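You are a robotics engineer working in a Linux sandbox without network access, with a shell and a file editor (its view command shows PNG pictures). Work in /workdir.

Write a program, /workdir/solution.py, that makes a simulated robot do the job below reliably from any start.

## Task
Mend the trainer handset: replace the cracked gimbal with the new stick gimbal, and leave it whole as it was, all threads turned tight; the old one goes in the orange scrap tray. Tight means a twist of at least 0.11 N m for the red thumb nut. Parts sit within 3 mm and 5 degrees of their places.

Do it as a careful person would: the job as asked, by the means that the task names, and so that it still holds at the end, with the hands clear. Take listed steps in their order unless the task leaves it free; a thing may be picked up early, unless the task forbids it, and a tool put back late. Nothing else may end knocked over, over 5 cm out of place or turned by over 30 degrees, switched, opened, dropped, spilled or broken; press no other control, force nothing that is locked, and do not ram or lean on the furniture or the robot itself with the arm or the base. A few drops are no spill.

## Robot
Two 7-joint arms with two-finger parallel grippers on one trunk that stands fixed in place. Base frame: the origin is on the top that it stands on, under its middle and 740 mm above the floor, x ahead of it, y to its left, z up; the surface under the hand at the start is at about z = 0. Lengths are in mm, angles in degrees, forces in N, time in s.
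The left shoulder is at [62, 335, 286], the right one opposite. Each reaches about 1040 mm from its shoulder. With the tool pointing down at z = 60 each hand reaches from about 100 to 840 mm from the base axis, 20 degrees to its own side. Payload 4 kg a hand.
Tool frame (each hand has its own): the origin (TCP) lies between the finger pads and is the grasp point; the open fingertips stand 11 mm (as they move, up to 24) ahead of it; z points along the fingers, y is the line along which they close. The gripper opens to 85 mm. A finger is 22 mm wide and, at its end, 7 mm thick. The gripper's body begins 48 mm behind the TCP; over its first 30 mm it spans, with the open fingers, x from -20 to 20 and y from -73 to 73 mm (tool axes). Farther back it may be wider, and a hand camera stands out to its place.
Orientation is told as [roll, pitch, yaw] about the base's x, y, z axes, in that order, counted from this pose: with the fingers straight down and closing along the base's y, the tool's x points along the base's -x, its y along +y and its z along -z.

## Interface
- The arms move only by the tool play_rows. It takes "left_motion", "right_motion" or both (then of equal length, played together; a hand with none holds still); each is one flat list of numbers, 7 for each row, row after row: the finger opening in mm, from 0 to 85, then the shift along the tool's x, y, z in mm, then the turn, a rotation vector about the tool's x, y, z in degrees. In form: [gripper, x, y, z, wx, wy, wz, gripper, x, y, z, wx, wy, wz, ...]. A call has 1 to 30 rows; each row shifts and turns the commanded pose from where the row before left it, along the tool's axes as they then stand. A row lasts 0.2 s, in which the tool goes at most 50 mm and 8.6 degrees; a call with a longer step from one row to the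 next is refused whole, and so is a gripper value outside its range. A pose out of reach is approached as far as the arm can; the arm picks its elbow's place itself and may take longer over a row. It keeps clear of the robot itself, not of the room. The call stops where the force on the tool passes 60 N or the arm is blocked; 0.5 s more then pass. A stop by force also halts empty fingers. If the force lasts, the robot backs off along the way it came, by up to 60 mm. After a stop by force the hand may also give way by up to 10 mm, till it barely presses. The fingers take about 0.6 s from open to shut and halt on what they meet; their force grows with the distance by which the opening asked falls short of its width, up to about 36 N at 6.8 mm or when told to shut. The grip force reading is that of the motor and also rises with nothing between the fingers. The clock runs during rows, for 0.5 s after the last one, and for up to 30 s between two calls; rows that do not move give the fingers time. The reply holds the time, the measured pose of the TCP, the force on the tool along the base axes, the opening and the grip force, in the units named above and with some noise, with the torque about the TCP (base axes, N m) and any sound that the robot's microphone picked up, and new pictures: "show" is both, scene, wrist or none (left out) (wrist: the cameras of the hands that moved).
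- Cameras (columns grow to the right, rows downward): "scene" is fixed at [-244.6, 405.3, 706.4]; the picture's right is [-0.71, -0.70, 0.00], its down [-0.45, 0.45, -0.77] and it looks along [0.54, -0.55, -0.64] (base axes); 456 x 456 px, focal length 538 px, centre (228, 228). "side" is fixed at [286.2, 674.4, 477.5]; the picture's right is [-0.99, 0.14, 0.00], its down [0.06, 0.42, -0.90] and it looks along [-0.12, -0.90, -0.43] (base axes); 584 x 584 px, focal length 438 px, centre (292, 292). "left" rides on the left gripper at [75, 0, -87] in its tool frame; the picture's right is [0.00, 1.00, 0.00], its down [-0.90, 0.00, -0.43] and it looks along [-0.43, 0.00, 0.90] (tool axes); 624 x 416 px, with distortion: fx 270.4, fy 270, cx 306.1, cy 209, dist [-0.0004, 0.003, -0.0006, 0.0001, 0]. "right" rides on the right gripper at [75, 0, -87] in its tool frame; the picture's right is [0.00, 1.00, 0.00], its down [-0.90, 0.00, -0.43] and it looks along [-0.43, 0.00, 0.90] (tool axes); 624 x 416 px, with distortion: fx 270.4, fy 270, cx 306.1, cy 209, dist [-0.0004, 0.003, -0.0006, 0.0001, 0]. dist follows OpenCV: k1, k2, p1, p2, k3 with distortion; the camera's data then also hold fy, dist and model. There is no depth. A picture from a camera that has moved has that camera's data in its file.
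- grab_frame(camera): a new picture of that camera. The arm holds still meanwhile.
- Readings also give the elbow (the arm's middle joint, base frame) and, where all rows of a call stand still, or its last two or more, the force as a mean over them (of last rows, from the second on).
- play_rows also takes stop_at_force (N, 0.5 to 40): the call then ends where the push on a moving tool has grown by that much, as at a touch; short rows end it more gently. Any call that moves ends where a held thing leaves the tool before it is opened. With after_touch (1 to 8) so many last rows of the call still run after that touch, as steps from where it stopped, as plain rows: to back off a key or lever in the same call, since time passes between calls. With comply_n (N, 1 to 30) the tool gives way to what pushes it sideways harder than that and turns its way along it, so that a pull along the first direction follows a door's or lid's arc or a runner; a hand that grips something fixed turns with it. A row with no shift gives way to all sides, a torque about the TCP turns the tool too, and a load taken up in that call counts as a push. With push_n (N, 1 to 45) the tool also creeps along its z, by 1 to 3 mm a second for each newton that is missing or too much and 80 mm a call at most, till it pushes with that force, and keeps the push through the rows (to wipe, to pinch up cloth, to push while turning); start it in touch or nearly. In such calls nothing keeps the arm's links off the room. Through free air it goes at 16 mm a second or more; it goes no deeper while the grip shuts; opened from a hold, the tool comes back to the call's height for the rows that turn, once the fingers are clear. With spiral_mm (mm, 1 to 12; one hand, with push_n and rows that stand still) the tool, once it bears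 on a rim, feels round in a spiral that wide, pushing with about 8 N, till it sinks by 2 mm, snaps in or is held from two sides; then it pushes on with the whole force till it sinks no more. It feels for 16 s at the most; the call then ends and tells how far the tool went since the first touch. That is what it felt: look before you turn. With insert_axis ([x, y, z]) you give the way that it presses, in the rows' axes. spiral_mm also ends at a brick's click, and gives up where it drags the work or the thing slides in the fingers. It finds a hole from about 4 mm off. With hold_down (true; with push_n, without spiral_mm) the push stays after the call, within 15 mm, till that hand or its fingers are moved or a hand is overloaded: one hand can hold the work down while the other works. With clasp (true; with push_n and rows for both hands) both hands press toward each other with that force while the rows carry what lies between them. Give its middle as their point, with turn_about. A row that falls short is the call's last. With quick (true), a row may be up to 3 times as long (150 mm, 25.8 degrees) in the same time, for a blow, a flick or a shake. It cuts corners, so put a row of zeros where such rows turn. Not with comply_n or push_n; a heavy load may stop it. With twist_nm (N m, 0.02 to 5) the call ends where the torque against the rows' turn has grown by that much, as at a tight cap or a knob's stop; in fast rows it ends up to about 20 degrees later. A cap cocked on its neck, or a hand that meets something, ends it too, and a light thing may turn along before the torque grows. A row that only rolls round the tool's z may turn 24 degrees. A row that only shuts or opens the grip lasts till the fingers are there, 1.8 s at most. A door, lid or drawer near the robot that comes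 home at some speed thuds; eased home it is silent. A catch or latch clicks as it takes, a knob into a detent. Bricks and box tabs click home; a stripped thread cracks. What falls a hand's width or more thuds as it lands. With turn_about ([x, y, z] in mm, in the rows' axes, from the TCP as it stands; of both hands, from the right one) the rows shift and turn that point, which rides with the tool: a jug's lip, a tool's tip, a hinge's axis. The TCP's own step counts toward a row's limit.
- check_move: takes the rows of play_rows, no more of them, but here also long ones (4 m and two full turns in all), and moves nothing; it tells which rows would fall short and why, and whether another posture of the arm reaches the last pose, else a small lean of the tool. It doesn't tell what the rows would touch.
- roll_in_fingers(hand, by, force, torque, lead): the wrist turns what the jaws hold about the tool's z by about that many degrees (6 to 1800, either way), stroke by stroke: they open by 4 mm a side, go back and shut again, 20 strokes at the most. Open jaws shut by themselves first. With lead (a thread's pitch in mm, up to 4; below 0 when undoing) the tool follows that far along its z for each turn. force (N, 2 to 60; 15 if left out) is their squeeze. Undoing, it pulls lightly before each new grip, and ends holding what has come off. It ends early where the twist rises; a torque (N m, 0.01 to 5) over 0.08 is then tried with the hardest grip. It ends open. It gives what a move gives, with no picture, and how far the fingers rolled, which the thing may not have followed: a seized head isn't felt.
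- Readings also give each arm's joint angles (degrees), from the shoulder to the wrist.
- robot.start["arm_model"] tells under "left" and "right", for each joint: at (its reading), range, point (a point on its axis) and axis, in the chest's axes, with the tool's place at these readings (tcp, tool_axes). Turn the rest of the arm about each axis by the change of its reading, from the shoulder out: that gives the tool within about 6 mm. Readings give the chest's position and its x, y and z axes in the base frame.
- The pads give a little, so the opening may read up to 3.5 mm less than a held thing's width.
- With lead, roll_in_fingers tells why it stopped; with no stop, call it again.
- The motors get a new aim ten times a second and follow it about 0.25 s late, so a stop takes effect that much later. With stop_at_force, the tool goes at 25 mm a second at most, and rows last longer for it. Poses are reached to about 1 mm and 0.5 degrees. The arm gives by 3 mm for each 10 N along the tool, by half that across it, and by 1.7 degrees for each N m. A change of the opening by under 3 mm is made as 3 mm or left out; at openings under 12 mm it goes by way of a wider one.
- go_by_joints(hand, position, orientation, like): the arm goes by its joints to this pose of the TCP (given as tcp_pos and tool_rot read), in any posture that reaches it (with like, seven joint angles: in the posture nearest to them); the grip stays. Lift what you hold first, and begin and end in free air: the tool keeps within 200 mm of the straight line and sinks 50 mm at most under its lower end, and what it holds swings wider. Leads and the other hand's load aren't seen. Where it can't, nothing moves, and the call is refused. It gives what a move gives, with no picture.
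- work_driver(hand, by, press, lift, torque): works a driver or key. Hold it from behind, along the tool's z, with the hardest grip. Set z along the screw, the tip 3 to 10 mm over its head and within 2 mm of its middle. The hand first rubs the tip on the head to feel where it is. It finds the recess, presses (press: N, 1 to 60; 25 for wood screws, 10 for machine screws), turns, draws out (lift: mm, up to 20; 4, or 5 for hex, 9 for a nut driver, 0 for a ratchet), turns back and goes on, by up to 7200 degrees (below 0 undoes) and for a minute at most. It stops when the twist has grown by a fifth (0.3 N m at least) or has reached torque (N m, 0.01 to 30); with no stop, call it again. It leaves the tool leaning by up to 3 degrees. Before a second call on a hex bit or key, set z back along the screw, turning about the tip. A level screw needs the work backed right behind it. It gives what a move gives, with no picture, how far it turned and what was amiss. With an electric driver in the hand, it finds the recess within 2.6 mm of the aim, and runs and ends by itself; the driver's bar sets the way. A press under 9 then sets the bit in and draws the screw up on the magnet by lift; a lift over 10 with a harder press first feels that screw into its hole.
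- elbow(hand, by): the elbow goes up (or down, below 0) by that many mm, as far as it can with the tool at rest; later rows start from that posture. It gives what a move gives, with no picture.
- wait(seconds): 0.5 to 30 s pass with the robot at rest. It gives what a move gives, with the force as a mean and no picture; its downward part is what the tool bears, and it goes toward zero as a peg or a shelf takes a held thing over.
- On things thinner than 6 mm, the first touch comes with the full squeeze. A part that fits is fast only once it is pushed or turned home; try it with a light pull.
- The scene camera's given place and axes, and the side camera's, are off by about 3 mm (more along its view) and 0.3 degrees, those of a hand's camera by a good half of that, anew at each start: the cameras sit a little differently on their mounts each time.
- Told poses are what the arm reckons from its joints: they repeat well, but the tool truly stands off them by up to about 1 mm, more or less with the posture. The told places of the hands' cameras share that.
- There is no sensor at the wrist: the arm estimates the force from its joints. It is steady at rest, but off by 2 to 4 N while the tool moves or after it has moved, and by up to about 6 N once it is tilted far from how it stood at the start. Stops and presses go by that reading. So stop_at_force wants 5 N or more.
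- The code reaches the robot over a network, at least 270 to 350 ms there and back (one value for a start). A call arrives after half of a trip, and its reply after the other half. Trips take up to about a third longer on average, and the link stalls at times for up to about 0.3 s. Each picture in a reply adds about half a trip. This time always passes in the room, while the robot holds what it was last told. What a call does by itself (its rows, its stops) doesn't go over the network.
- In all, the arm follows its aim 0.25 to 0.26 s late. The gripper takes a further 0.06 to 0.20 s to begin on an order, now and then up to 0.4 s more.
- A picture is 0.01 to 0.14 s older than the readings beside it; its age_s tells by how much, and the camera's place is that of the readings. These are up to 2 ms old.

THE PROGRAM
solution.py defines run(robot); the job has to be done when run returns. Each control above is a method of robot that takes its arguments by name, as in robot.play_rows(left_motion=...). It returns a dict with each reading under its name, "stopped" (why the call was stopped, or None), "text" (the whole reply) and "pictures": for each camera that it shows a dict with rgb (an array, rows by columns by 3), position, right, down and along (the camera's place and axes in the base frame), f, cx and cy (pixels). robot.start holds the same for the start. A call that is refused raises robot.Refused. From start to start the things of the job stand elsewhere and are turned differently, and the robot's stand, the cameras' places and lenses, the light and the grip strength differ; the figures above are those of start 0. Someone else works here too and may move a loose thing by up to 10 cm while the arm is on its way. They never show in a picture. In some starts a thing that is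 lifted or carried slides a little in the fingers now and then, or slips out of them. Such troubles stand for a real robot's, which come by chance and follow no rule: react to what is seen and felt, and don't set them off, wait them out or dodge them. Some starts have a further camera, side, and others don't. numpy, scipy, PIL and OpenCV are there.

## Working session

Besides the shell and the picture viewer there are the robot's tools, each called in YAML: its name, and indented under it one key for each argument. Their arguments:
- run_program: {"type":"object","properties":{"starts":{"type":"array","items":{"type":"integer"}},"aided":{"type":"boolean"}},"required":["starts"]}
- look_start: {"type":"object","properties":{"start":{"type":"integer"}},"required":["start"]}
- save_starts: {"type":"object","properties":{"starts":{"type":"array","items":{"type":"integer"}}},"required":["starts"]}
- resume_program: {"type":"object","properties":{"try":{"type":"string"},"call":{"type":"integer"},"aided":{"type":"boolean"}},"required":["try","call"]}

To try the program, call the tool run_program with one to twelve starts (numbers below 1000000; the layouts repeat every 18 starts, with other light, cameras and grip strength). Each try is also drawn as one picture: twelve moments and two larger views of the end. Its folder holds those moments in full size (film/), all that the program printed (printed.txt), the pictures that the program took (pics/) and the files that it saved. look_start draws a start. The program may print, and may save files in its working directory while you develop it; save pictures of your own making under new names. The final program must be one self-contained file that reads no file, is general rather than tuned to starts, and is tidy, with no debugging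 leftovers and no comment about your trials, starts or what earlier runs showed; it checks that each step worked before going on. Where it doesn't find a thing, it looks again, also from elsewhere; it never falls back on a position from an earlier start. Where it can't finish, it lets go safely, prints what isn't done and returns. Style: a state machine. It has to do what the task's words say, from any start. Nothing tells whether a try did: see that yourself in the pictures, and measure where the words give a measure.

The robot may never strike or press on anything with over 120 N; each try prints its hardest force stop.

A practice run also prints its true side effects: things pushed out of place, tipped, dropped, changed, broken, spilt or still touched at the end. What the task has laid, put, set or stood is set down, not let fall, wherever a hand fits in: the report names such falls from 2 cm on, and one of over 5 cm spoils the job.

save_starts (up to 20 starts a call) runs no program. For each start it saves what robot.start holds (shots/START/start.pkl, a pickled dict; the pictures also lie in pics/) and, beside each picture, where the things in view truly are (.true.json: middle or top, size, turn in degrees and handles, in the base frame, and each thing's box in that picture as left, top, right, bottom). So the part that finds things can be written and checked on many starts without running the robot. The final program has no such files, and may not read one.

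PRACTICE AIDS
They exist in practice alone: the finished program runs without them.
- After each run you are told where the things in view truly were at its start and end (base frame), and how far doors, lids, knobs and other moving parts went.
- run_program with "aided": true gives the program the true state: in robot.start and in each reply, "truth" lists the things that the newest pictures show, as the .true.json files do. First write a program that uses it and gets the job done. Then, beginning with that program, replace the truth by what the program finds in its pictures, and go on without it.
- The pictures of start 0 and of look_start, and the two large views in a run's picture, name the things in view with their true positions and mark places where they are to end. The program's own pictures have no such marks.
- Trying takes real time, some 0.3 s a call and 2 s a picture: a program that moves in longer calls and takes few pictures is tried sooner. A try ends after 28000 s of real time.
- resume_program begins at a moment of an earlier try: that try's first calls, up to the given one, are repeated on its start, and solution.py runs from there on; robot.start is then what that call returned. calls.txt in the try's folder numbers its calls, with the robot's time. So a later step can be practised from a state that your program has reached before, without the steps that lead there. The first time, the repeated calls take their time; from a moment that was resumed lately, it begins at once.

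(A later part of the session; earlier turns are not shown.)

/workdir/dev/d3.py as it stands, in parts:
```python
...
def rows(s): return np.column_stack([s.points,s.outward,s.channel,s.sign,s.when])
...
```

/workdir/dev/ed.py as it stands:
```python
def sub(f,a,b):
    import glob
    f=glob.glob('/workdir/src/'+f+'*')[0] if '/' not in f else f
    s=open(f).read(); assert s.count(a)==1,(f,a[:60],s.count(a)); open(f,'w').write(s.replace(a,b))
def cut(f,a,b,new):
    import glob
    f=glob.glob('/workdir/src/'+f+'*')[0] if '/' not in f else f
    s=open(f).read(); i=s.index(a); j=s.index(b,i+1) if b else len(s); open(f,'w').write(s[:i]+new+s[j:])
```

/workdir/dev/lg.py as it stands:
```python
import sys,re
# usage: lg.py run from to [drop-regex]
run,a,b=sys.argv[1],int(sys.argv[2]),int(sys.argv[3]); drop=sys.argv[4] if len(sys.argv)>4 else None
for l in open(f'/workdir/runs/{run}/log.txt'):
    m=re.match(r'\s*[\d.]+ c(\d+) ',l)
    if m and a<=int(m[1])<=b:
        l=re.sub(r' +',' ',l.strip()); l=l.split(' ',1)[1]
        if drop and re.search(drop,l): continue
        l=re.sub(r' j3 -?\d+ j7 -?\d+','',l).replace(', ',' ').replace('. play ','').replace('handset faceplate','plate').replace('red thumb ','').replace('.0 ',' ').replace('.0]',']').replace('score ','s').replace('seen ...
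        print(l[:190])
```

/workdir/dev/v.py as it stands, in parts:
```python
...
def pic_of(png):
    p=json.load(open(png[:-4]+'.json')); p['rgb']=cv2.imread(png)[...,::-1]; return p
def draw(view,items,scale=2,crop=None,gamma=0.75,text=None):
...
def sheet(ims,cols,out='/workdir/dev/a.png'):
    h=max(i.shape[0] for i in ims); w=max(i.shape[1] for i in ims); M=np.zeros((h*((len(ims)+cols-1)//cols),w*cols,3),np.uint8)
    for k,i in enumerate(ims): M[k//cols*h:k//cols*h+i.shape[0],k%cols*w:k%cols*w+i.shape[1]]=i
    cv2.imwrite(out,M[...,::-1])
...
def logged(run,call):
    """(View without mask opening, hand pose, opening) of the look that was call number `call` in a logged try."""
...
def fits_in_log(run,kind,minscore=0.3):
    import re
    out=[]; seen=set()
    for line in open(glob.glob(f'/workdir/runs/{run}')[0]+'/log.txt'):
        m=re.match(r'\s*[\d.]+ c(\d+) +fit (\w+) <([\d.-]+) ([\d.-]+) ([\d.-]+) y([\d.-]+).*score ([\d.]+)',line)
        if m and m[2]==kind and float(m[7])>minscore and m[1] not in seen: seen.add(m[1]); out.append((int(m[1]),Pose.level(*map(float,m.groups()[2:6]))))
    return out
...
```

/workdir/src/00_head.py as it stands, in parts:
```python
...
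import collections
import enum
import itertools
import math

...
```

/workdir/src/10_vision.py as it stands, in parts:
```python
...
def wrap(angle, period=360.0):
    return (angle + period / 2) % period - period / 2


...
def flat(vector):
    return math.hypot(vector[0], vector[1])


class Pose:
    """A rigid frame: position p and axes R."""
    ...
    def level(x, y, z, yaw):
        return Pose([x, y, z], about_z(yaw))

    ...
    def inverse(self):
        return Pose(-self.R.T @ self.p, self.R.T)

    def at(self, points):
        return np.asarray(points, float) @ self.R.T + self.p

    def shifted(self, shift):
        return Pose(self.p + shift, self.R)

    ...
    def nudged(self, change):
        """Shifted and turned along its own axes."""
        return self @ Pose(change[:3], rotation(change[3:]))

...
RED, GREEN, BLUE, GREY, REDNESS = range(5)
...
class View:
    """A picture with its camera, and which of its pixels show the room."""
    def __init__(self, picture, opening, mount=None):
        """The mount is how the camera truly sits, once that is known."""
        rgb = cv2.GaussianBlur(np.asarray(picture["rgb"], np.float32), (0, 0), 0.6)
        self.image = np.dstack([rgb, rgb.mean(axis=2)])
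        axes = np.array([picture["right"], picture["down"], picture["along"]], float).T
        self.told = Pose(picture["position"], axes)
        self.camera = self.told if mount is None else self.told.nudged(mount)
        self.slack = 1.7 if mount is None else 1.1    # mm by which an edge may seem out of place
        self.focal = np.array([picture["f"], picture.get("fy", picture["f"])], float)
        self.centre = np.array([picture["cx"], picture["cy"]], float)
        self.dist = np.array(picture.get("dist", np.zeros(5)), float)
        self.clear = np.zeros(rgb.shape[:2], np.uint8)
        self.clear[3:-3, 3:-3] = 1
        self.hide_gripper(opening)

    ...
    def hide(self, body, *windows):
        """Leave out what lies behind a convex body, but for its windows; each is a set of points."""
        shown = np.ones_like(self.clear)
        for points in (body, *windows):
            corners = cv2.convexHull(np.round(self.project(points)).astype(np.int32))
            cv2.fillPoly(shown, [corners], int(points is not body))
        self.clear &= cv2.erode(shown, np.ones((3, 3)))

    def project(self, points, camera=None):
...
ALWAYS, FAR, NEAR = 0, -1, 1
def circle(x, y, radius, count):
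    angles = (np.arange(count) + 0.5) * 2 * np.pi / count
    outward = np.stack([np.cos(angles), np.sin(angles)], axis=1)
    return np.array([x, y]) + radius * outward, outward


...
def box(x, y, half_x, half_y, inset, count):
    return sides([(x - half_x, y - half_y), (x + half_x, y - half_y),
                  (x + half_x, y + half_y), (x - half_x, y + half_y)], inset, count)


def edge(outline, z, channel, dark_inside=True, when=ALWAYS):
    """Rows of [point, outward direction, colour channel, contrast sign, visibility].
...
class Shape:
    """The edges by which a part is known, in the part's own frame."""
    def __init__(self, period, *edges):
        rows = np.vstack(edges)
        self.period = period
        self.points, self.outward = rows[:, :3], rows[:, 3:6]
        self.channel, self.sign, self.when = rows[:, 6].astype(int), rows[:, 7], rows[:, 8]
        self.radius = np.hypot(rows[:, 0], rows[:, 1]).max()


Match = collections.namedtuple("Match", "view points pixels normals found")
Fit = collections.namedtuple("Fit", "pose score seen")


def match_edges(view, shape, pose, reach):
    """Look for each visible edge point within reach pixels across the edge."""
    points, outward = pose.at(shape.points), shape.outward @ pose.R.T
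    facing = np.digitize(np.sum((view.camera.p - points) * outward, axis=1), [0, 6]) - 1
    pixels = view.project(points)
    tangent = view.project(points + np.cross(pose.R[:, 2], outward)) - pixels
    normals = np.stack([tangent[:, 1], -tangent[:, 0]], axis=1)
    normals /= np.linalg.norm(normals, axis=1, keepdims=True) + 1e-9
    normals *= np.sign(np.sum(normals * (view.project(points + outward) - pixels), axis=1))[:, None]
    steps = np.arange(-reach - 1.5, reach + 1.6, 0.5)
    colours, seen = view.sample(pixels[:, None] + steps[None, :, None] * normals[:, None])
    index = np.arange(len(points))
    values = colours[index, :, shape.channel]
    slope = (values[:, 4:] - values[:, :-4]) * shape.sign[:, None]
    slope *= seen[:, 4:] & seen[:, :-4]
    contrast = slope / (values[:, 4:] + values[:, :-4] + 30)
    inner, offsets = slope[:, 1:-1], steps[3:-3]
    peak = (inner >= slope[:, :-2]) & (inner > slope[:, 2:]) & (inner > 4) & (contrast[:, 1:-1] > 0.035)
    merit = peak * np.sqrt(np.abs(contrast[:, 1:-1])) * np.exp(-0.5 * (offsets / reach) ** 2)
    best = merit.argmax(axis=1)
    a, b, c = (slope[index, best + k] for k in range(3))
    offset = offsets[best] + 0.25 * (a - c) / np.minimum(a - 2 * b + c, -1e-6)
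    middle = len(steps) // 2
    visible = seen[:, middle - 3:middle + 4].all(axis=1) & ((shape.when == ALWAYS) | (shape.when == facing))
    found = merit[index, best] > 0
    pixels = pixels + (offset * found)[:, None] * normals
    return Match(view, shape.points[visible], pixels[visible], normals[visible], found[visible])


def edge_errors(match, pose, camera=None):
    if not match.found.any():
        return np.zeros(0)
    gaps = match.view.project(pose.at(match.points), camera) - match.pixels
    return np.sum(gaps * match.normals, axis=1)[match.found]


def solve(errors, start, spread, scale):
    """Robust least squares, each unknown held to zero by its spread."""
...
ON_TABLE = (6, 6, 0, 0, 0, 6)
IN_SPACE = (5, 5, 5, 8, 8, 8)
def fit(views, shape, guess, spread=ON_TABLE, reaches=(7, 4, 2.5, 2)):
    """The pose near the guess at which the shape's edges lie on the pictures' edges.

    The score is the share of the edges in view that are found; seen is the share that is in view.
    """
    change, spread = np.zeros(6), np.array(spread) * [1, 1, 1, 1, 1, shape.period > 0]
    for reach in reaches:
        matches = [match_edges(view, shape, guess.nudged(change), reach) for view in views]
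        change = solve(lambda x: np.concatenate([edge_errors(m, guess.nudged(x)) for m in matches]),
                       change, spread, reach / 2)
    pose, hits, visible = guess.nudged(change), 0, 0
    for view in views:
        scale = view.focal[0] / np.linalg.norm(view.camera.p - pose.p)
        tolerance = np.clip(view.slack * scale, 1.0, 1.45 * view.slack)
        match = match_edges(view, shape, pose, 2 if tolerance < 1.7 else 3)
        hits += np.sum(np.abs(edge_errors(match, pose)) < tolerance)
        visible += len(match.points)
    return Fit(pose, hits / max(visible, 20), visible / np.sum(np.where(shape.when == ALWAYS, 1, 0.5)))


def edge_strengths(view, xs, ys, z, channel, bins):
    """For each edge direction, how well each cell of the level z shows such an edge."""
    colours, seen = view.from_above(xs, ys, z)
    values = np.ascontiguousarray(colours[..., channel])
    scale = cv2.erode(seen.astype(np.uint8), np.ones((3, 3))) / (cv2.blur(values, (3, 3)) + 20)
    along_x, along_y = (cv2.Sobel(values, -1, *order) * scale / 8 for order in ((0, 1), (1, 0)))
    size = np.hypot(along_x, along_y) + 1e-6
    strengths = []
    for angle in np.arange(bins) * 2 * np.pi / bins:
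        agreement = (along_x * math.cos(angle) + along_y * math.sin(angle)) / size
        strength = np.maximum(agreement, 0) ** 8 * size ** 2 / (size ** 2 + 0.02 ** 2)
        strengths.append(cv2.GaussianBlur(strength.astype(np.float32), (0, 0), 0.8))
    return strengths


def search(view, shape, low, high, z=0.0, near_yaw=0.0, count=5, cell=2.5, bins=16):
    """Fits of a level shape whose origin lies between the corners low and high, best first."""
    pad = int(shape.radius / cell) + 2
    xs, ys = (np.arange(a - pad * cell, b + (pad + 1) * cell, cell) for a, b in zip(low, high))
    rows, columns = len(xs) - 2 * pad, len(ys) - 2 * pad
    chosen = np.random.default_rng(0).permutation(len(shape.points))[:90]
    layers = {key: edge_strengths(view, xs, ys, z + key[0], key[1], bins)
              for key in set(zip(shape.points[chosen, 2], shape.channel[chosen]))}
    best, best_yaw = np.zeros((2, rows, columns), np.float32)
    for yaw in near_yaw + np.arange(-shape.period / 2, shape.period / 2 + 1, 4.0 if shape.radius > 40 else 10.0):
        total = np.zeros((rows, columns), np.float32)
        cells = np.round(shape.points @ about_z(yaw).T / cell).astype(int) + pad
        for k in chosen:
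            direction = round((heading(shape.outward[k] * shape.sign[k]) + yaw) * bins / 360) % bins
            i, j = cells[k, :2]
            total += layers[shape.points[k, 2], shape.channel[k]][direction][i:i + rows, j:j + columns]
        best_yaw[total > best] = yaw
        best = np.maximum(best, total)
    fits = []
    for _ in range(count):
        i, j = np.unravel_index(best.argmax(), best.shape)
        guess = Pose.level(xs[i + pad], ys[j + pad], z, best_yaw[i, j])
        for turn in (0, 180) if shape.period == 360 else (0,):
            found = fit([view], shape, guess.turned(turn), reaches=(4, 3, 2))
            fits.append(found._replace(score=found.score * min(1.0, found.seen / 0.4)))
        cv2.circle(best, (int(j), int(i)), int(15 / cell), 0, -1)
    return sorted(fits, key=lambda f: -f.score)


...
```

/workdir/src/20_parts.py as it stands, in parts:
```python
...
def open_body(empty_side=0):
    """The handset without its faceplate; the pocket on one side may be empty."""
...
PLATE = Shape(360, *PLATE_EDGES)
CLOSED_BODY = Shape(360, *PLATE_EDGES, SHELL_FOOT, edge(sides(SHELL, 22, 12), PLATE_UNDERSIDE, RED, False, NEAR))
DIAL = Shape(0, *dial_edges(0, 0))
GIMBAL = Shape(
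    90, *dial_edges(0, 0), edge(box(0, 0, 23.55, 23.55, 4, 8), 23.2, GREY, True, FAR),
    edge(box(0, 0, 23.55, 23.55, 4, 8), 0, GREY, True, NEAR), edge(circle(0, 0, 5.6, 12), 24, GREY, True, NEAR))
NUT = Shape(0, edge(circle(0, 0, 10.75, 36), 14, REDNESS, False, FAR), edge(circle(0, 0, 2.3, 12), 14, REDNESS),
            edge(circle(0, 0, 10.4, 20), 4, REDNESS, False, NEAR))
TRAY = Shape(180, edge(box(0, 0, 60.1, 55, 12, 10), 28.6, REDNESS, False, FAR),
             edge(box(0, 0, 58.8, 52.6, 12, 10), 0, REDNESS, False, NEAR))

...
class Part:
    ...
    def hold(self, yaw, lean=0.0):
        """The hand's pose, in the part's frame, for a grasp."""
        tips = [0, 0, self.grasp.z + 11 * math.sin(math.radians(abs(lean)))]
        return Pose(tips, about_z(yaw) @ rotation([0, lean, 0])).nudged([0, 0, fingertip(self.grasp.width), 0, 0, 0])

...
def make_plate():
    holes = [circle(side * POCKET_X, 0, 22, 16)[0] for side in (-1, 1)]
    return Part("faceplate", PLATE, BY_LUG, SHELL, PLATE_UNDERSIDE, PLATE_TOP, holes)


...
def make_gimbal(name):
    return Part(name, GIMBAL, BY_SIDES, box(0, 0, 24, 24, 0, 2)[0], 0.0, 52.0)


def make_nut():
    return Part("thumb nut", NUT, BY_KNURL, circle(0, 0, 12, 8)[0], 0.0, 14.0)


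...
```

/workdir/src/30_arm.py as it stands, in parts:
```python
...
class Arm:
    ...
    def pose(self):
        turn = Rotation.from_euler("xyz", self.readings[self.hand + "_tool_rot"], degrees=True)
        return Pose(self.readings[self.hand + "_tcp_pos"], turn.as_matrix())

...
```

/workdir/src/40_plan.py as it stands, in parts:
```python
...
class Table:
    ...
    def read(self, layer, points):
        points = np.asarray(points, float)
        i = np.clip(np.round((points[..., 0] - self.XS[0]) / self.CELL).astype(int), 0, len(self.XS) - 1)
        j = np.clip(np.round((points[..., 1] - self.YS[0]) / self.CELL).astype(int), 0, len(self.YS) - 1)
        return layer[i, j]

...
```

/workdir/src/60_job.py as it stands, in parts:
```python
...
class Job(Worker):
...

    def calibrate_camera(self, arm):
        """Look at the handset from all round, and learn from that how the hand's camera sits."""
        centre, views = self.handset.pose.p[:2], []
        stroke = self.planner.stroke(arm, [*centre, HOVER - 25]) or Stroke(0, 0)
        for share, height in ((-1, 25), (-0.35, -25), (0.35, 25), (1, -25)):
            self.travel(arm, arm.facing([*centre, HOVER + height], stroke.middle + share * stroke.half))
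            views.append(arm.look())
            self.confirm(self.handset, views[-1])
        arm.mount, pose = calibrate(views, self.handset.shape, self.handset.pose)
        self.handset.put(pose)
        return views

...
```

View /workdir/dev/a.png

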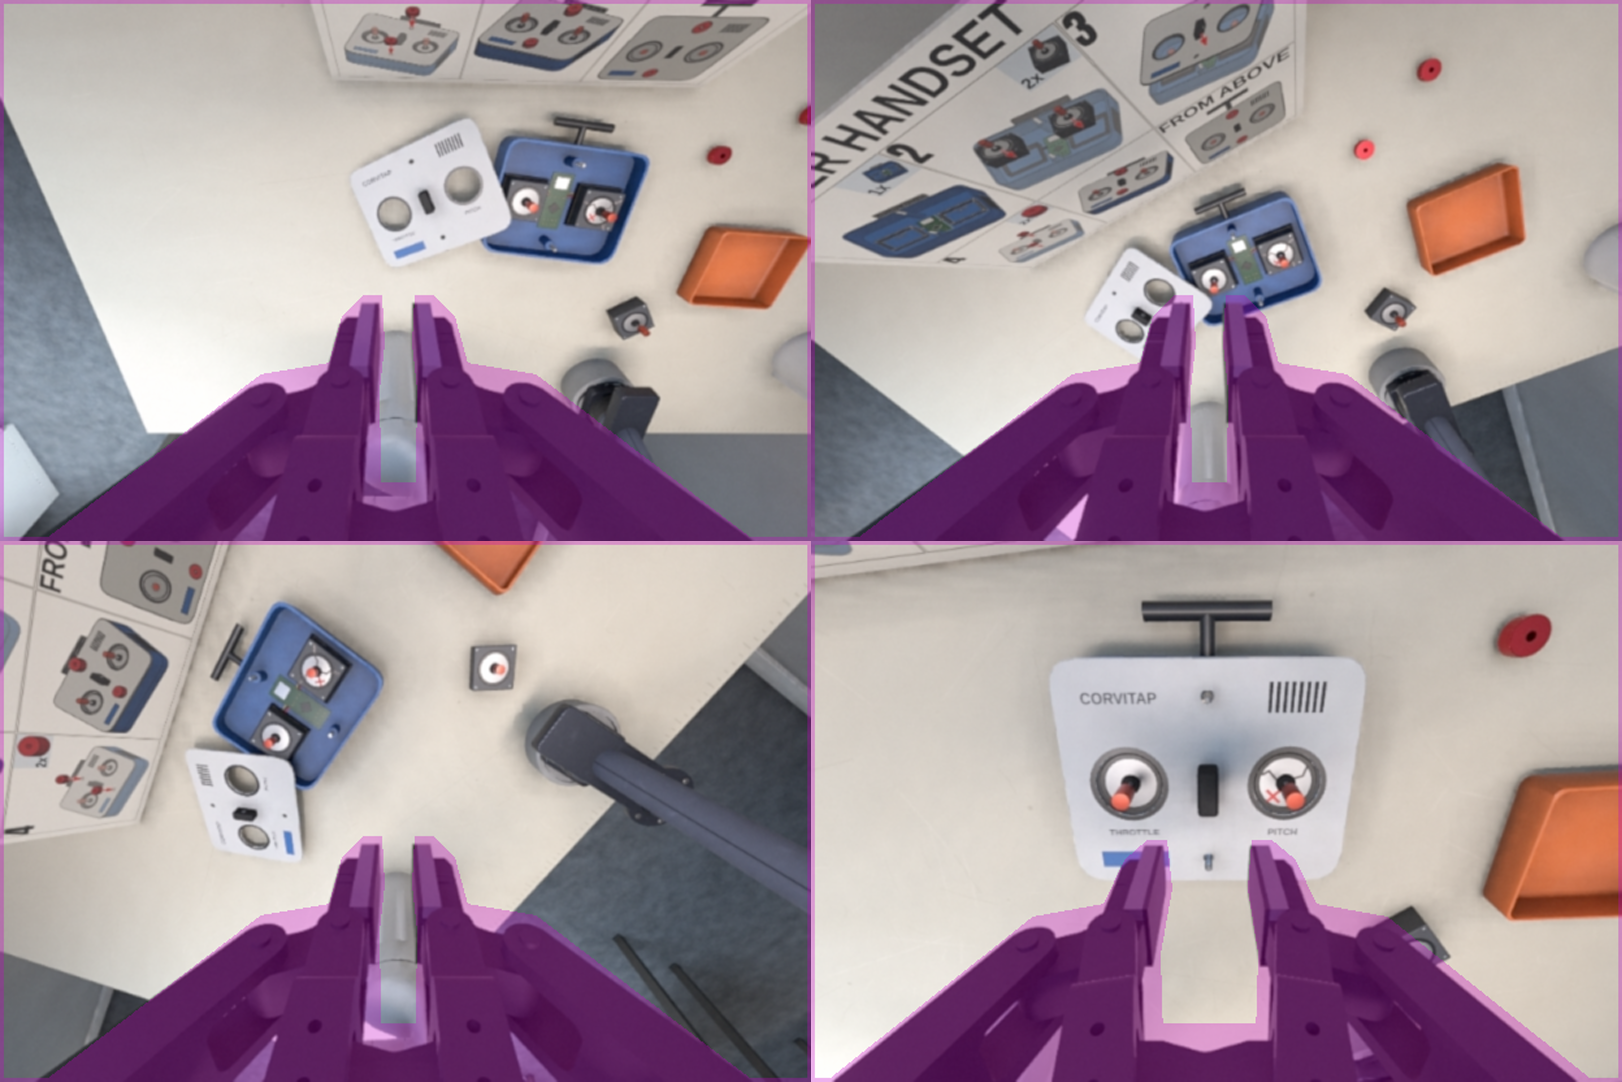

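```bash
cd /workdir && for a in "3 364 368" "11 346 348" "16 350 352" "12 289 291" "12 379 381" "22 411 413" "6 734 736"; do set -- $a; echo "== $1"; python dev/lg.py 020_start$1 $2 $3 'TRUE|!!' | grep -v "^c[0-9]* [lr] " | cut -c1-130; done
```

```text
== 3
c364 . go_b l 0 [324.6 25.9 149.6] [-0.1 0.2 137] F [-0.5 -0.8 0.8] M -0.17 w 85.3
c366 look left
c366 fit GIMBAL <326 26.4 0 y-132.3> d [-1.2 0.2 0. ] [0. 0. 0.6] s0.97 v1.00
c368 look left
c368 fit GIMBAL <325.4 26.6 0 y-128.0> d [ 0.2 -0.6 0. ] [0. 0. 4.3] s0.69 v1.00
c368 spot cracked gimbal (.) [326. 26.4 0. ] 140.00
c368 spot -> False
c368 recover
== 11
c347 look_past_load
c348 look right
c348 fit GIMBAL <345 -349.4 44.8 y-67.1> d [-0.2 0.3 0.1] [-0.1 -0. 0.1] s0.86 v0.82
c348 fit TRAY <340.7 -344.9 0 y67.3> d [2. 5.3 0. ] [ 0. 0. -0.4] s0.60 v0.62
c348 spot scrap tray (.) [ 344.9 -348.7 0. ] 140.00
c348 spot -> False
c348 recover
== 16
c350 look right
c350 fit GIMBAL <260.2 337.3 47.8 y38.2 t0.8> d [-0.4 -0.5 0.5] [ 0. 1.3 -1.5] s0.85 v0.81
c350 fit TRAY <257.2 334.3 0 y38.5> d [-2.2 -1.2 0. ] [ 0. 0. -0.2] s0.71 v0.60
c351 look_past_load
c352 look right
c352 fit GIMBAL <259.2 334.7 38.9 y38.2> d [-0.2 -0.1 0.4] [-0. 0.5 -1.4] s0.71 v0.81
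c352 fit TRAY <256.9 334.2 0 y38.4> d [-0.3 0.2 0. ] [ 0. 0. -0.1] s0.62 v0.60
c352 spot scrap tray (.) [257.2 334.3 0. ] 140.00
c352 spot -> False
c352 recover
== 12
c291 look left
c291 fit NUT <550.7 280 0 y-72.3> d [0.2 0.7 0. ] [0. 0. 0.] s0.70 v1.00
c291 spot thumb nut (.) [550. 280. -0.] 140.00
c291 spot -> False
c291 recover
c291 seek thumb nut
c291 travel left <499.9 330.1 370 y180.0>
== 12
c380 look_past_load
c381 look left
c381 fit PLATE <277 149 41.4 y-101.7> d [-0.1 -0.3 -0.2] [-0. -0. -0.1] s0.95 v0.71
c381 fit BODY <277.4 148.5 0 y-101.9> d [-0.2 -0.4 0. ] [0. 0. 0.] s0.69 v0.35
c381 spot handset (.) [277.7 148.3 0. ] 140.00
c381 spot -> False
c381 recover
== 22
c412 look_past_load
c413 look left
c413 fit PLATE <208.2 42.3 41.6 y-106.4> d [-0.4 0.2 0.5] [-0. -0.2 0.1] s0.91 v0.71
c413 fit BODY <208.4 42.4 -0 y-106.2> d [-0.1 -0.4 0. ] [0. 0. 0.1] s0.64 v0.35
c413 spot handset (.) [208.8 42.2 -0. ] 140.00
c413 spot -> False
c413 recover
== 6
c734 look right
c734 fit CLOSED <229.9 -462.1 0 y14.3> d [-0.7 0.6 0. ] [0. 0. 0.1] s0.98 v0.85
c734 ===== CHECK real 2228
c734 travel right <229.9 -462.1 150 y142.2>
c735 . go_b r 0 [229.7 -462.1 150.2] [0 0 142.4] F [0.9 2.1 -2.9] M -0.04 w 31.9
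c736 look right
c736 check_seated faceplate . 2.50
c736 fit CLOSED <229.7 -462.4 0 y14.3> d [-0.3 -0.3 0. ] [ 0. 0. -0.] s0.99 v0.68
c736 fit PLATE <229.4 -462.2 -0.2 y14.4> d [-0.3 0.2 -0.2] [0.2 0.4 0.1] s0.98 v0.96
c736 check_seated thumb nut . 2.50
c736 fit CLOSED <229.7 -462.4 0 y14.3> d [ 0. -0. 0.] [0. 0. 0.] s0.99 v0.68
c736 fit NUT <242.3 -512.1 37.9 y22.0> d [-0.1 -0.3 -3.1] [0. 0. 0.] s1.00 v1.00
c736 recover
c736 ===== CHECK real 2232
c736 travel right <229.7 -462.4 150 y142.1>
```

```bash
cd /workdir && cat > dev/q.py <<'E'
exec(open('/workdir/dev/v.py').read())
ims=[]
def crop(v,p,r=130):
    c=v.project(p[None])[0]; x=int(np.clip(c[0],r,624-r)); y=int(np.clip(c[1],100,316)); return (x-r,y-100,x+r,y+100)
v,p,w=logged('020_start3',368); g=Pose.level(326,26.4,0,-132.3)
for sp in (ON_TABLE,(6,6,3,0,0,6)):
    f=fit([v],GIMBAL,g,sp); print('gimbal',f.pose.p,f.pose.yaw,f.score); ims.append(draw(v,[(GIMBAL,f.pose)],2,crop(v,g.p)))
v,p,w=logged('020_start12',291); g=Pose.level(550,280,0,0)
f=fit([v],NUT,g); print('nut',f.pose.p,f.score); ims.append(draw(v,[(NUT,f.pose)],5,crop(v,g.p,52)[:1]+(int(v.project(g.p[None])[0][1])-40,)+crop(v,g.p,52)[2:3]+(int(v.project(g.p[None])[0][1])+40,)))
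for run,c,g in (('020_start11',348,Pose.level(344.9,-348.7,0,67.7)),('020_start16',352,Pose.level(257.2,334.3,0,38.5))):
    v,p,w=logged(run,c); gm=make_gimbal('g'); hp=p@gm.hold(0).inverse(); 
    for sp in (ON_TABLE,(6,6,3,0,0,6)):
        f=fit([v],TRAY,g,sp); print('tray',f.pose.p,f.pose.yaw,f.score)
    ims.append(draw(v,[(TRAY,f.pose)],1.2,(100,0,530,333)))
v,p,w=logged('020_start22',413); g=Pose.level(208.4,42.4,0,-106.2); pl=make_plate(); pp=Pose.level(208.2,42.3,41.6,-106.4); v.hide(pp.at(pl.hull),*map(pp.at,pl.windows))
f=fit([v],open_body(),g); print('body',f.pose.p,f.score); ims.append(draw(v,[(open_body(),f.pose)],1.2,(100,0,530,333)))
sheet(ims,3)
E
python dev/q.py
```

```text
gimbal [325.35  26.63   0.  ] -128.01731246519972 0.6911764705882353
gimbal [327.45  24.67   5.55] -132.64864664393764 0.9411764705882353
nut [550.73 279.97   0.  ] 0.7
tray [ 340.75 -344.87    0.  ] 67.22782218815226 0.6363636363636364
tray [ 341.25 -345.11    0.69] 67.21921867720292 0.6363636363636364
tray [256.91 334.25   0.  ] 38.36842739268595 0.46875
tray [256.22 335.61   3.66] 38.462677452011235 0.9333333333333333
body [208.34  42.38   0.  ] 0.64
```

View /workdir/dev/a.png

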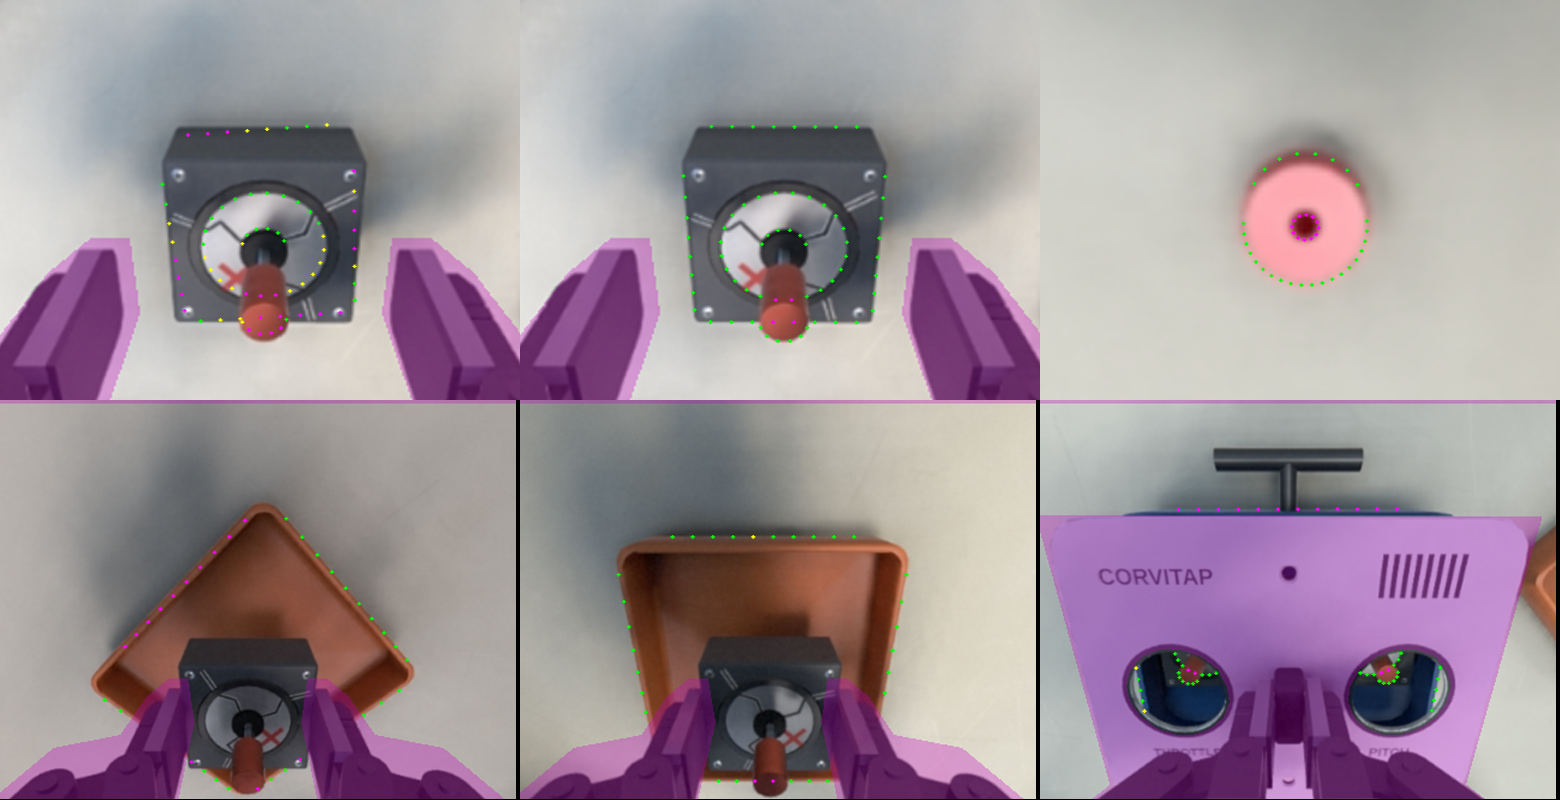

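```bash
cd /workdir && python dev/lg.py 020_start15 505 660 'TRUE|!!|look|turned_along thumb|regrip|fit|recover|approach|travel' | sed -E 's/\[[-0-9. ]*\] \[[-0-9.]* [-0-9.]* ([-0-9.]*)\] F \[[-0-9. ]*\]/\1/' | cut -c1-70 | paste - - | head -90
```

```text
c505 turned_along -> -0.02	c506 l 1 159.4 M 0.08 w 20.4
c507 turned_along -> 0.03	c508 l 1 148.6 M 0.07 w 20.4
c509 turned_along -> 0.00	c510 l 1 137.8 M 0.04 w 20.4
c511 turned_along -> 0.23	c512 l 1 126.8 M 0.09 w 20.4
c513 turned_along -> 0.29	c514 l 1 115.8 M 0.09 w 20.4
c515 turned_along -> -0.04	c516 l 1 104.8 M 0.11 w 20.4
c517 turned_along -> 0.03	c518 l 1 93.6 M 0.23 w 20.4
c519 turned_along -> 0.23	c520 l 1 83 M 0.29 w 20.4
c521 turned_along -> 0.05	c522 l 1 72.2 M 0.28 w 20.4
c523 turned_along -> 0.21	c524 l 1 61.1 M 0.25 w 20.7
c525 turned_along -> 2.36	c526 l 1 50.2 M 0.32 w 20.7
c527 turned_along -> 9.94	c527 drive -> True
c528 l 2 45.1 M 0.41 w 21.3	c529 turned_along -> 0.49
c530 l 1 44.4 M 0.04 w 33.3	c531 l 3 44.4 M 0.11 w 33.3
c531 ===== DO_UP_NUTS real 1489	c531 tighten thumb nut
c531 drive thumb nut -1107.68	c532 . go_b l 0 103.8 M 0.04 w 33.3
c533 l 1 103.7 M 0.07 w 33.3	c535 l 12 [12] 103.7 M 0.18 w 33.3
c537 l 1 [12] 103.7 M 0.17 w 33.3	c538 l 5 [12] 103.7 M 0.09 w 33.3
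c539 l 9 -155.9 M 0.33 w 33.3	c540 l 1 -156.3 M 0.3 w 21.6
c541 l 1 -167.3 M 0 w 20.7	c542 turned_along -> -0.08
c543 l 1 -177.5 M 0.31 w 20.4	c544 turned_along -> 4.59
c544 drive -> True	c545 l 2 177.3 M 0.3 w 21.3
c546 turned_along -> 0.44	c547 l 1 177.1 M 0.07 w 33.3
c548 l 3 177.1 M 0.06 w 33.3	c548 ===== DO_UP_NUTS real 1525
c548 tighten thumb nut	c548 drive thumb nut -1129.13
c549 . go_b l 0 104 M 0 w 33.3	c550 l 1 104.1 M -0.01 w 33.3
c552 l 12 [12] 104 M 0.17 w 33.3	c554 l 1 [12] 104 M 0.16 w 33.3
c555 l 5 [12] 104 M 0.22 w 33.3	c556 l 9 -155.8 M 0.11 w 33.3
c557 l 1 -156.1 M 0.03 w 22.1	c558 l 1 -167 M 0.03 w 21.3
c559 turned_along -> -0.12	c560 l 1 -177.6 M 0.39 w 20.4
c561 turned_along -> 0.03	c562 l 1 171.4 M 0.3 w 21.6
c563 turned_along -> 0.24	c564 l 1 160.3 M 0.18 w 22.1
c565 turned_along -> 0.18	c566 l 1 149.1 M 0.09 w 21.6
c567 turned_along -> 0.16	c568 l 1 137.9 M 0.31 w 20.4
c569 turned_along -> 0.08	c570 l 1 127.2 M 0.37 w 20.7
c571 turned_along -> 6.37	c571 drive -> True
c572 l 2 122.3 M 0.3 w 21.3	c573 turned_along -> 0.91
c574 l 1 122.1 M 0.01 w 33.3	c575 l 3 122 M 0.06 w 33.3
c575 ===== DO_UP_NUTS real 1599	c575 tighten thumb nut
c575 drive thumb nut -1203.46	c576 . go_b l 0 104.1 M 0.15 w 33.3
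c577 l 1 104.2 M 0.15 w 33.3	c579 l 12 [12] 104.1 M 0.2 w 33.3
c581 l 1 [12] 104.1 M 0.2 w 33.3	c582 l 5 [12] 104.1 M 0.15 w 33.3
c583 l 9 -155.8 M 0.1 w 33.3	c584 l 1 -155.9 M 0.07 w 21.6
c585 l 1 -166.6 M 0.23 w 22.1	c586 turned_along -> -0.03
c587 l 1 -178.1 M 0.11 w 21.3	c588 turned_along -> 0.00
c589 l 1 171.6 M 0.14 w 20.4	c590 turned_along -> -0.02
c591 l 1 160.6 M 0.36 w 21.6	c592 turned_along -> 0.70
c593 l 1 149 M 0.3 w 22.1	c594 turned_along -> 0.19
c595 l 1 137.8 M 0.04 w 21.6	c596 turned_along -> 0.08
c597 l 1 127.4 M 0.13 w 20.4	c598 turned_along -> 0.06
c599 l 1 116.7 M 0.22 w 20.7	c600 turned_along -> 6.89
c600 drive -> True	c601 l 2 111.6 M 0.21 w 21.3
c602 turned_along -> 1.51	c603 l 1 110.8 M -0.03 w 33.3
c604 l 3 110.9 M 0.14 w 33.3	c604 ===== DO_UP_NUTS real 1684
c604 tighten thumb nut	c604 drive thumb nut -1288.68
c605 . go_b l 0 154.1 M 0.19 w 33.3	c606 l 1 154 M 0.19 w 33.3
c608 l 12 [12] 154 M 0.19 w 32.8	c610 l 1 [12] 154 M 0.19 w 32.8
c611 l 5 [12] 154 M 0.19 w 32.8	c612 l 7 -125.6 M 0.17 w 33.3
c613 l 1 -125.8 M 0.04 w 22.1	c614 l 1 -136.7 M 0.14 w 21.6
c615 turned_along -> -0.02	c616 l 1 -148 M 0.15 w 20.7
c617 turned_along -> -0.02	c618 l 1 -158.2 M 0.21 w 20.7
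c619 turned_along -> 1.24	c620 l 1 -169.5 M 0.18 w 21.6
c621 turned_along -> 0.14	c622 l 1 179.2 M 0 w 22.1
c623 turned_along -> 2.22	c624 l 1 168.3 M 0.02 w 21.6
c625 turned_along -> -0.01	c626 l 1 157.4 M 0.33 w 20.4
c627 turned_along -> -0.02	c628 l 1 146.5 M 0.21 w 20.7
c629 turned_along -> 5.70	c629 drive -> True
c630 l 2 141.6 M 0.32 w 21.3	c631 turned_along -> 0.58
c632 l 1 141.3 M -0.06 w 33.3	c633 l 3 141.4 M -0.07 w 33.3
c633 ===== DO_UP_NUTS real 1763	c633 tighten thumb nut
c633 drive thumb nut -1374.06	c634 . go_b l 0 104.8 M 0.06 w 33.3
c635 l 1 104.8 M 0.06 w 33.3	c637 l 12 [12] 104.8 M 0.18 w 33.3
c639 l 1 [12] 104.3 M 0.24 w 33.3	c640 l 5 [12] 104.3 M 0.16 w 33.3
c641 l 9 -155.2 M 0.04 w 33.3	c642 l 1 -155.5 M 0.02 w 21.3
c643 l 1 -165.8 M 0.35 w 20.4	c644 turned_along -> 1.23
c645 l 1 -177 M 0.33 w 21.6	c646 turned_along -> 0.43
c647 l 1 171.7 M 0.17 w 22.1	c648 turned_along -> 0.30
c649 l 1 160.6 M 0.05 w 21.6	c650 turned_along -> -0.10
c651 l 1 149.6 M 0.06 w 20.4	c652 turned_along -> 0.04
c653 l 1 138.6 M 0.16 w 20.4	c654 turned_along -> 9.02
c654 drive -> True	c655 l 2 134 M 0.35 w 20.4
c656 turned_along -> 4.15	c657 l 1 133.7 M 0.09 w 31.6
c658 l 5 [12] 133.7 M 0.09 w 31.6	c659 check_seated thumb nut . 2
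c659 start_nut thumb nut <0 51 41 y0.0>	c659 fetch thumb nut . . (left) left
c659 plan -> (32.23,left,<0 0 27.3 y-150.0>,<237.4 -111.8 45.8 y-98.1>	c659 pick_up thumb nut (32.23,left,<0 0 27.3 y-150.0>,<237.4 -111.8 45
c660 l 2 133.7 M 0.02 w 31.6	
```

```bash
cd /workdir && cat > dev/q.py <<'E'
import re,glob
for f in sorted(glob.glob('/workdir/runs/020_*/log.txt')):
    low=None; ev=[]; ind=False; st=''
    for l in open(f):
        m=re.search(r'===== (\w+)',l)
        if m: st=m[1][0]
        if re.search(r' drive thumb',l): ind=True; low=None
        if re.search(r' drive ->|!!',l): 
            if 'True' in l: ev.append('B')
            ind=False
        m=re.match(r'\s*[\d.]+ c(\d+) +\. play .* w ([\d.]+)',l)
        if m and ind:
            w=float(m[2])
            if w>25: low=None
            else:
                if low and w-low>0.8: ev.append(st+m[1])
                low=min(low or 99,w)
    print(f.split('/')[-2],' '.join(ev))
E
python dev/q.py
```

```text
020_start0 B B
020_start11 B B
020_start12 
020_start14 D516 D518 D520 B D539 D541 D547 D549 D551 B D572 B D591 D593 B B D637 D639 D641 D645 D647 D649 D655 D657 B B
020_start15 B B D562 D564 D566 B D591 D593 D595 B D620 D622 D624 B D645 D647 D649 B B
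020_start16 B B
020_start22 B B B
020_start3 
020_start6 B B
020_start7 B B B B B
020_start9 
```

```bash
cd /workdir && cp -r src src_v020 && cat > dev/t_fits.py <<'E'
# re-run logged fits with the current vision code; prints low scores per kind
exec(open('/workdir/dev/v.py').read())
import re
from multiprocessing import Pool
def one(d):
    out=[]; last={}; mount={}; k=-1; hide=False; held=None
    files=[f for f in sorted(glob.glob(d+'/pics/*.png'),key=lambda f:int(f.split('/')[-1].split('_')[0])) if '/000_' not in f]
    for line in open(d+'/log.txt'):
        m=re.match(r'\s*[\d.]+ c(\d+) +\. \w+ (\w) \d+ .* w ([\d.-]+)',line)
        if m: last[m[2]]=float(m[3]); 
        m=re.search(r'calibrate (\[.*?\])',line)
        if m: mount[h]=np.array(eval(m[1]))
        if 'look_past_load' in line: hide=True
        m=re.match(r'\s*[\d.]+ c(\d+) +look (\w+)\s*$',line)
        if m: k+=1; h=m[2]; v=None; n=0; held=hide; hide=False
        m=re.match(r'\s*[\d.]+ c(\d+) +fit (\w+) <([\d.-]+) ([\d.-]+) ([\d.-]+) y([\d.-]+)( t[\d.]+)?> d \[(.*?)\] \[(.*?)\] score ([\d.]+)',line)
        if m and float(m[10])>0.55 and not (m[2]=='CLOSED' and k%4):
            if v is None: v=View(pic_of(files[k]),last.get(h[0],85),mount.get(h))
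            p=Pose.level(*map(float,m.groups()[2:6])); kind=m[2]
            shapes=[open_body(s) for s in (0,1,-1)] if kind=='BODY' else [dict(CLOSED=CLOSED_BODY,PLATE=PLATE,NUT=NUT,GIMBAL=GIMBAL,TRAY=TRAY,DIAL=DIAL)[kind]]
            flat_=abs(p.p[2])<0.05 or abs(p.p[2]+38)<0.05
            f=max((fit([v],s,p,ON_TABLE if flat_ else IN_SPACE) for s in shapes),key=lambda f:f.score)
            out.append((kind+('' if flat_ else '3d')+('_past' if held and n else '')+('' if h in mount else '_raw'),d.split('start')[-1]+':'+m[1],float(m[10]),f.score,flat(f.pose.p-p.p),abs(wrap(f.pose.yaw-p.yaw)),f.seen))
            if held and n==0:
                part=dict(PLATE=make_plate(),NUT=make_nut(),GIMBAL=make_gimbal(''))[kind]; v.hide(p.at(part.hull),*map(p.at,part.windows))
            n+=1
    return out
if __name__=='__main__':
    R=sum(Pool(8).map(one,glob.glob('/workdir/runs/'+sys.argv[1]+'_*')),[])
    for kind in sorted({r[0] for r in R}):
        r=sorted((x for x in R if x[0]==kind),key=lambda x:x[3])
        print('%-18s n%3d old min %.2f med %.2f | new med %.2f'%(kind,len(r),min(x[2] for x in r),np.median([x[2] for x in r]),np.median([x[3] for x in r])),' '.join('%s=%.2f'%(x[1],x[3]) for x in r[:3]),'| dmax %.1f yaw %.1f seen %.2f'%(max(x[4] for x in r),max(x[5] for x in r),min(x[6] for x in r)))
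E
cat > dev/q2.py <<'E'
exec(open('/workdir/dev/ed.py').read())
sub('00','import enum\n','import enum\nimport functools\n')
sub('10','''        self.slack = 1.7 if mount is None else 1.1    # mm by which an edge may seem out of place
''','''        self.slack = 1.7 if mount is None else 1.1    # mm by which an edge may seem out of place
        self.doubt = 3.0 if mount is None else 0.0    # mm by which the camera may sit nearer or farther
''')
sub('10','''    facing = np.digitize(np.sum((view.camera.p - points) * outward, axis=1), [0, 6]) - 1
''','''    sight = view.camera.p - points
    facing = np.digitize(np.sum(sight * outward, axis=1) / np.linalg.norm(sight, axis=1), [0.02, 0.12]) - 1
''')
cut('10','    change, spread = np.zeros(6), np.array(spread)','def edge_strengths','''    def seeming(x):
        return guess.nudged(x[:6]).shifted(x[6] * views[0].camera.R[:, 2])

    change, spread = np.zeros(7), np.array([*spread[:5], spread[5] * (shape.period > 0), views[0].doubt])
    for reach in reaches:
        matches = [match_edges(view, shape, seeming(change), reach) for view in views]
        change = solve(lambda x: np.concatenate([edge_errors(m, seeming(x)) for m in matches]),
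                       change, spread, reach / 2)
    pose, hits, visible = seeming(change), 0, 0
    for view in views:
        scale = view.focal[0] / np.linalg.norm(view.camera.p - pose.p)
        tolerance = np.clip(view.slack * scale, 1.0, 1.45 * view.slack)
        match = match_edges(view, shape, pose, 2 if tolerance < 1.7 else 3)
        hits += np.sum(np.abs(edge_errors(match, pose)) < tolerance)
        visible += len(match.points)
    in_all = len(views) * np.sum(np.where(shape.when == ALWAYS, 1, 0.5))
    return Fit(guess.nudged(change[:6]), hits / max(visible, 20), visible / in_all)


''')
sub('10','''        strengths.append(cv2.GaussianBlur(strength.astype(np.float32), (0, 0), 0.8))
    return strengths
''','''        strengths.append(cv2.GaussianBlur(strength.astype(np.float32), (0, 0), 0.8))
    return np.array(strengths)
''')
cut('10','def search(','def calibrate','''def search(views, shape, centre, within, attitudes, spread=ON_TABLE, count=5, cell=2.5, bins=16):
    """Fits of a shape near a centre, best first; the attitudes are the heights and turns to try."""
    chosen = np.random.default_rng(0).permutation(len(shape.points))[:90]
    cells = np.round([attitude.at(shape.points[chosen]) / cell for attitude in attitudes]).astype(int)
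    pad, size = np.abs(cells[..., :2]).max(), int(2 * within / cell)
    xs, ys = (middle - within + cell * np.arange(-pad, size + pad) for middle in centre[:2])

    @functools.lru_cache(None)
    def layer(level, channel):
        return sum(edge_strengths(view, xs, ys, level * cell, channel, bins) for view in views)

    best, best_index = np.zeros((size, size), np.float32), np.zeros((size, size), int)
    for index, attitude in enumerate(attitudes):
        brighter = (shape.outward * shape.sign[:, None])[chosen] @ attitude.R.T
        directions = np.round(np.arctan2(brighter[:, 1], brighter[:, 0]) * bins / (2 * np.pi)).astype(int) % bins
        total = np.zeros_like(best)
        for (i, j, level), channel, direction in zip((cells[index] + [pad, pad, 0]).tolist(),
                                                     shape.channel[chosen].tolist(), directions.tolist()):
            total += layer(level, channel)[direction, i:i + size, j:j + size]
        best_index[total > best] = index
        best = np.maximum(best, total)
    fits = []
    for _ in range(count):
        i, j = np.unravel_index(best.argmax(), best.shape)
        guess = attitudes[best_index[i, j]].shifted([xs[i + pad], ys[j + pad], 0])
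        for turn in (0, 180) if shape.period == 360 else (0,):
            found = fit(views, shape, guess.nudged([0, 0, 0, 0, 0, turn]), spread, reaches=(4, 3, 2, 2))
            fits.append(found._replace(score=found.score * min(1.0, found.seen / 0.4)))
        cv2.circle(best, (int(j), int(i)), int(min(15, shape.radius) / cell), 0, -1)
    return sorted(fits, key=lambda f: -f.score)


''')
sub('10','''        self.radius = np.hypot(rows[:, 0], rows[:, 1]).max()
''','''        self.radius = np.hypot(rows[:, 0], rows[:, 1]).max()

    def yaws(self, near, within=180.0):
        """The turns about the vertical that a search has to try."""
        half = min(within, self.period / 2)
        return near + np.arange(-half, half + 1, 4.0 if self.radius > 40 else 10.0)
''')
sub('20','edge(circle(0, 0, 2.3, 12), 14, REDNESS),','edge(circle(0, 0, 2.3, 8), 14, RED),')
E
python dev/q2.py && time python dev/t_fits.py 020
```

```text
BODY               n 27 old min 0.79 med 0.90 | new med 0.90 15:393=0.79 11:399=0.81 15:356=0.83 | dmax 0.1 yaw 0.1 seen 0.68
BODY_past          n 40 old min 0.64 med 0.86 | new med 0.89 11:391=0.79 0:377=0.82 16:443=0.84 | dmax 0.6 yaw 0.5 seen 0.14
BODY_raw           n  2 old min 0.68 med 0.70 | new med 0.85 16:343=0.85 16:341=0.85 | dmax 1.7 yaw 0.2 seen 0.68
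CLOSED             n495 old min 0.80 med 0.95 | new med 0.95 15:752=0.80 0:584=0.80 0:435=0.81 | dmax 0.2 yaw 0.1 seen 0.33
CLOSED3d           n  6 old min 0.92 med 0.95 | new med 0.95 14:790=0.92 15:181=0.94 7:180=0.95 | dmax 0.1 yaw 0.0 seen 0.42
CLOSED_past        n  9 old min 0.90 med 0.97 | new med 0.96 22:593=0.93 22:459=0.94 11:566=0.95 | dmax 0.1 yaw 0.1 seen 0.44
CLOSED_raw         n 15 old min 0.92 med 0.99 | new med 0.99 22:11=0.96 7:11=0.97 14:13=0.97 | dmax 1.0 yaw 0.3 seen 0.62
DIAL3d             n  9 old min 0.93 med 0.93 | new med 0.93 11:399=0.93 15:393=0.93 12:366=0.93 | dmax 0.3 yaw 0.0 seen 1.00
GIMBAL             n 31 old min 0.88 med 0.94 | new med 0.94 16:436=0.89 7:365=0.91 11:388=0.92 | dmax 0.1 yaw 0.1 seen 0.76
GIMBAL3d           n 59 old min 0.64 med 0.85 | new med 0.85 14:350=0.61 11:393=0.63 15:387=0.64 | dmax 0.2 yaw 4.7 seen 0.76
GIMBAL3d_raw       n 17 old min 0.69 med 0.86 | new med 0.87 16:347=0.68 16:404=0.69 16:352=0.70 | dmax 0.1 yaw 0.1 seen 0.78
GIMBAL_raw         n 31 old min 0.66 med 0.94 | new med 0.97 16:369=0.86 16:395=0.86 3:382=0.91 | dmax 0.9 yaw 4.8 seen 0.97
NUT                n 57 old min 0.70 med 0.85 | new med 0.85 22:584=0.80 6:457=0.80 6:589=0.80 | dmax 0.2 yaw 0.0 seen 0.94
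NUT3d              n109 old min 0.59 med 1.00 | new med 0.97 22:744=0.65 11:694=0.74 0:624=0.81 | dmax 1.9 yaw 0.0 seen 0.36
PLATE              n 47 old min 0.91 med 0.99 | new med 0.99 11:408=0.91 3:339=0.93 12:458=0.95 | dmax 0.3 yaw 0.1 seen 0.68
PLATE3d            n 63 old min 0.85 med 0.95 | new med 0.95 14:334=0.85 0:294=0.86 11:310=0.87 | dmax 0.1 yaw 0.1 seen 0.70
TRAY               n  7 old min 1.00 med 1.00 | new med 1.00 15:373=1.00 12:329=1.00 7:385=1.00 | dmax 0.9 yaw 0.1 seen 0.75
TRAY_past          n 13 old min 0.96 med 1.00 | new med 1.00 0:313=0.70 0:315=0.70 6:407=0.96 | dmax 0.1 yaw 0.1 seen 0.35
TRAY_past_raw      n  9 old min 0.58 med 0.67 | new med 0.70 16:350=0.70 16:352=0.70 16:376=0.70 | dmax 1.8 yaw 1.3 seen 0.35
TRAY_raw           n  2 old min 0.62 med 0.81 | new med 1.00 11:378=1.00 16:410=1.00 | dmax 1.6 yaw 0.1 seen 0.75
real	0m13.657s
user	0m22.683s
sys	0m3.041s
```

```bash
cd /workdir && python - <<'E'
exec(open('/workdir/dev/ed.py').read())
sub('20','''TRAY = Shape(180, edge(box(0, 0, 60.1, 55, 12, 10), 28.6, REDNESS, False, FAR),
             edge(box(0, 0, 58.8, 52.6, 12, 10), 0, REDNESS, False, NEAR))''','''TRAY = Shape(180, edge(box(0, 0, 60.1, 55, 12, 20), 28.6, REDNESS, False, FAR),
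             edge(box(0, 0, 58.8, 52.6, 12, 20), 0, REDNESS, False, NEAR))''')
E
cat > dev/q.py <<'E'
exec(open('/workdir/dev/v.py').read())
ims=[]
def crop(v,p,r,q):
    c=v.project(p[None])[0]; x=int(np.clip(c[0],r,624-r)); y=int(np.clip(c[1],q,416-q)); return (x-r,y-q,x+r,y+q)
for run,c,kind,S in (('020_start14',350,'GIMBAL',GIMBAL),('020_start11',393,'GIMBAL',GIMBAL),('020_start15',387,'GIMBAL',GIMBAL),('020_start22',744,'NUT',NUT),('020_start11',694,'NUT',NUT),('020_start6',736,'NUT',NUT)):
    v,p,w=logged(run,c); g=dict(fits_in_log(run,kind))[c]
    f=fit([v],S,g,IN_SPACE); print(f.pose.p,f.pose.yaw,f.pose.tilt,f.score,w); ims.append(draw(v,[(S,f.pose)],2.5,crop(v,g.at([0,0,20]),100,80)))
sheet(ims,3)
E
python dev/q.py
```

```text
[202.8  -94.87  14.58] -89.26774676454221 0.5909571418612787 0.6111111111111112 47.9
[ 219.86 -194.85   27.11] 8.960513478672043 1.0009299497893076 0.6346153846153846 48.1
[216.71 -75.6   25.95] 22.008628130242016 0.25481588966899926 0.6415094339622641 47.9
[139.34  52.8   41.16] -100.2 0.2430841274847641 0.65 32.1
[ 164.68 -156.46   39.97] 11.1 3.327169055866499 0.8888888888888888 32.1
[ 242.73 -512.53   40.53] 22.0 2.9841532986864703 0.9090909090909091 31.9
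```

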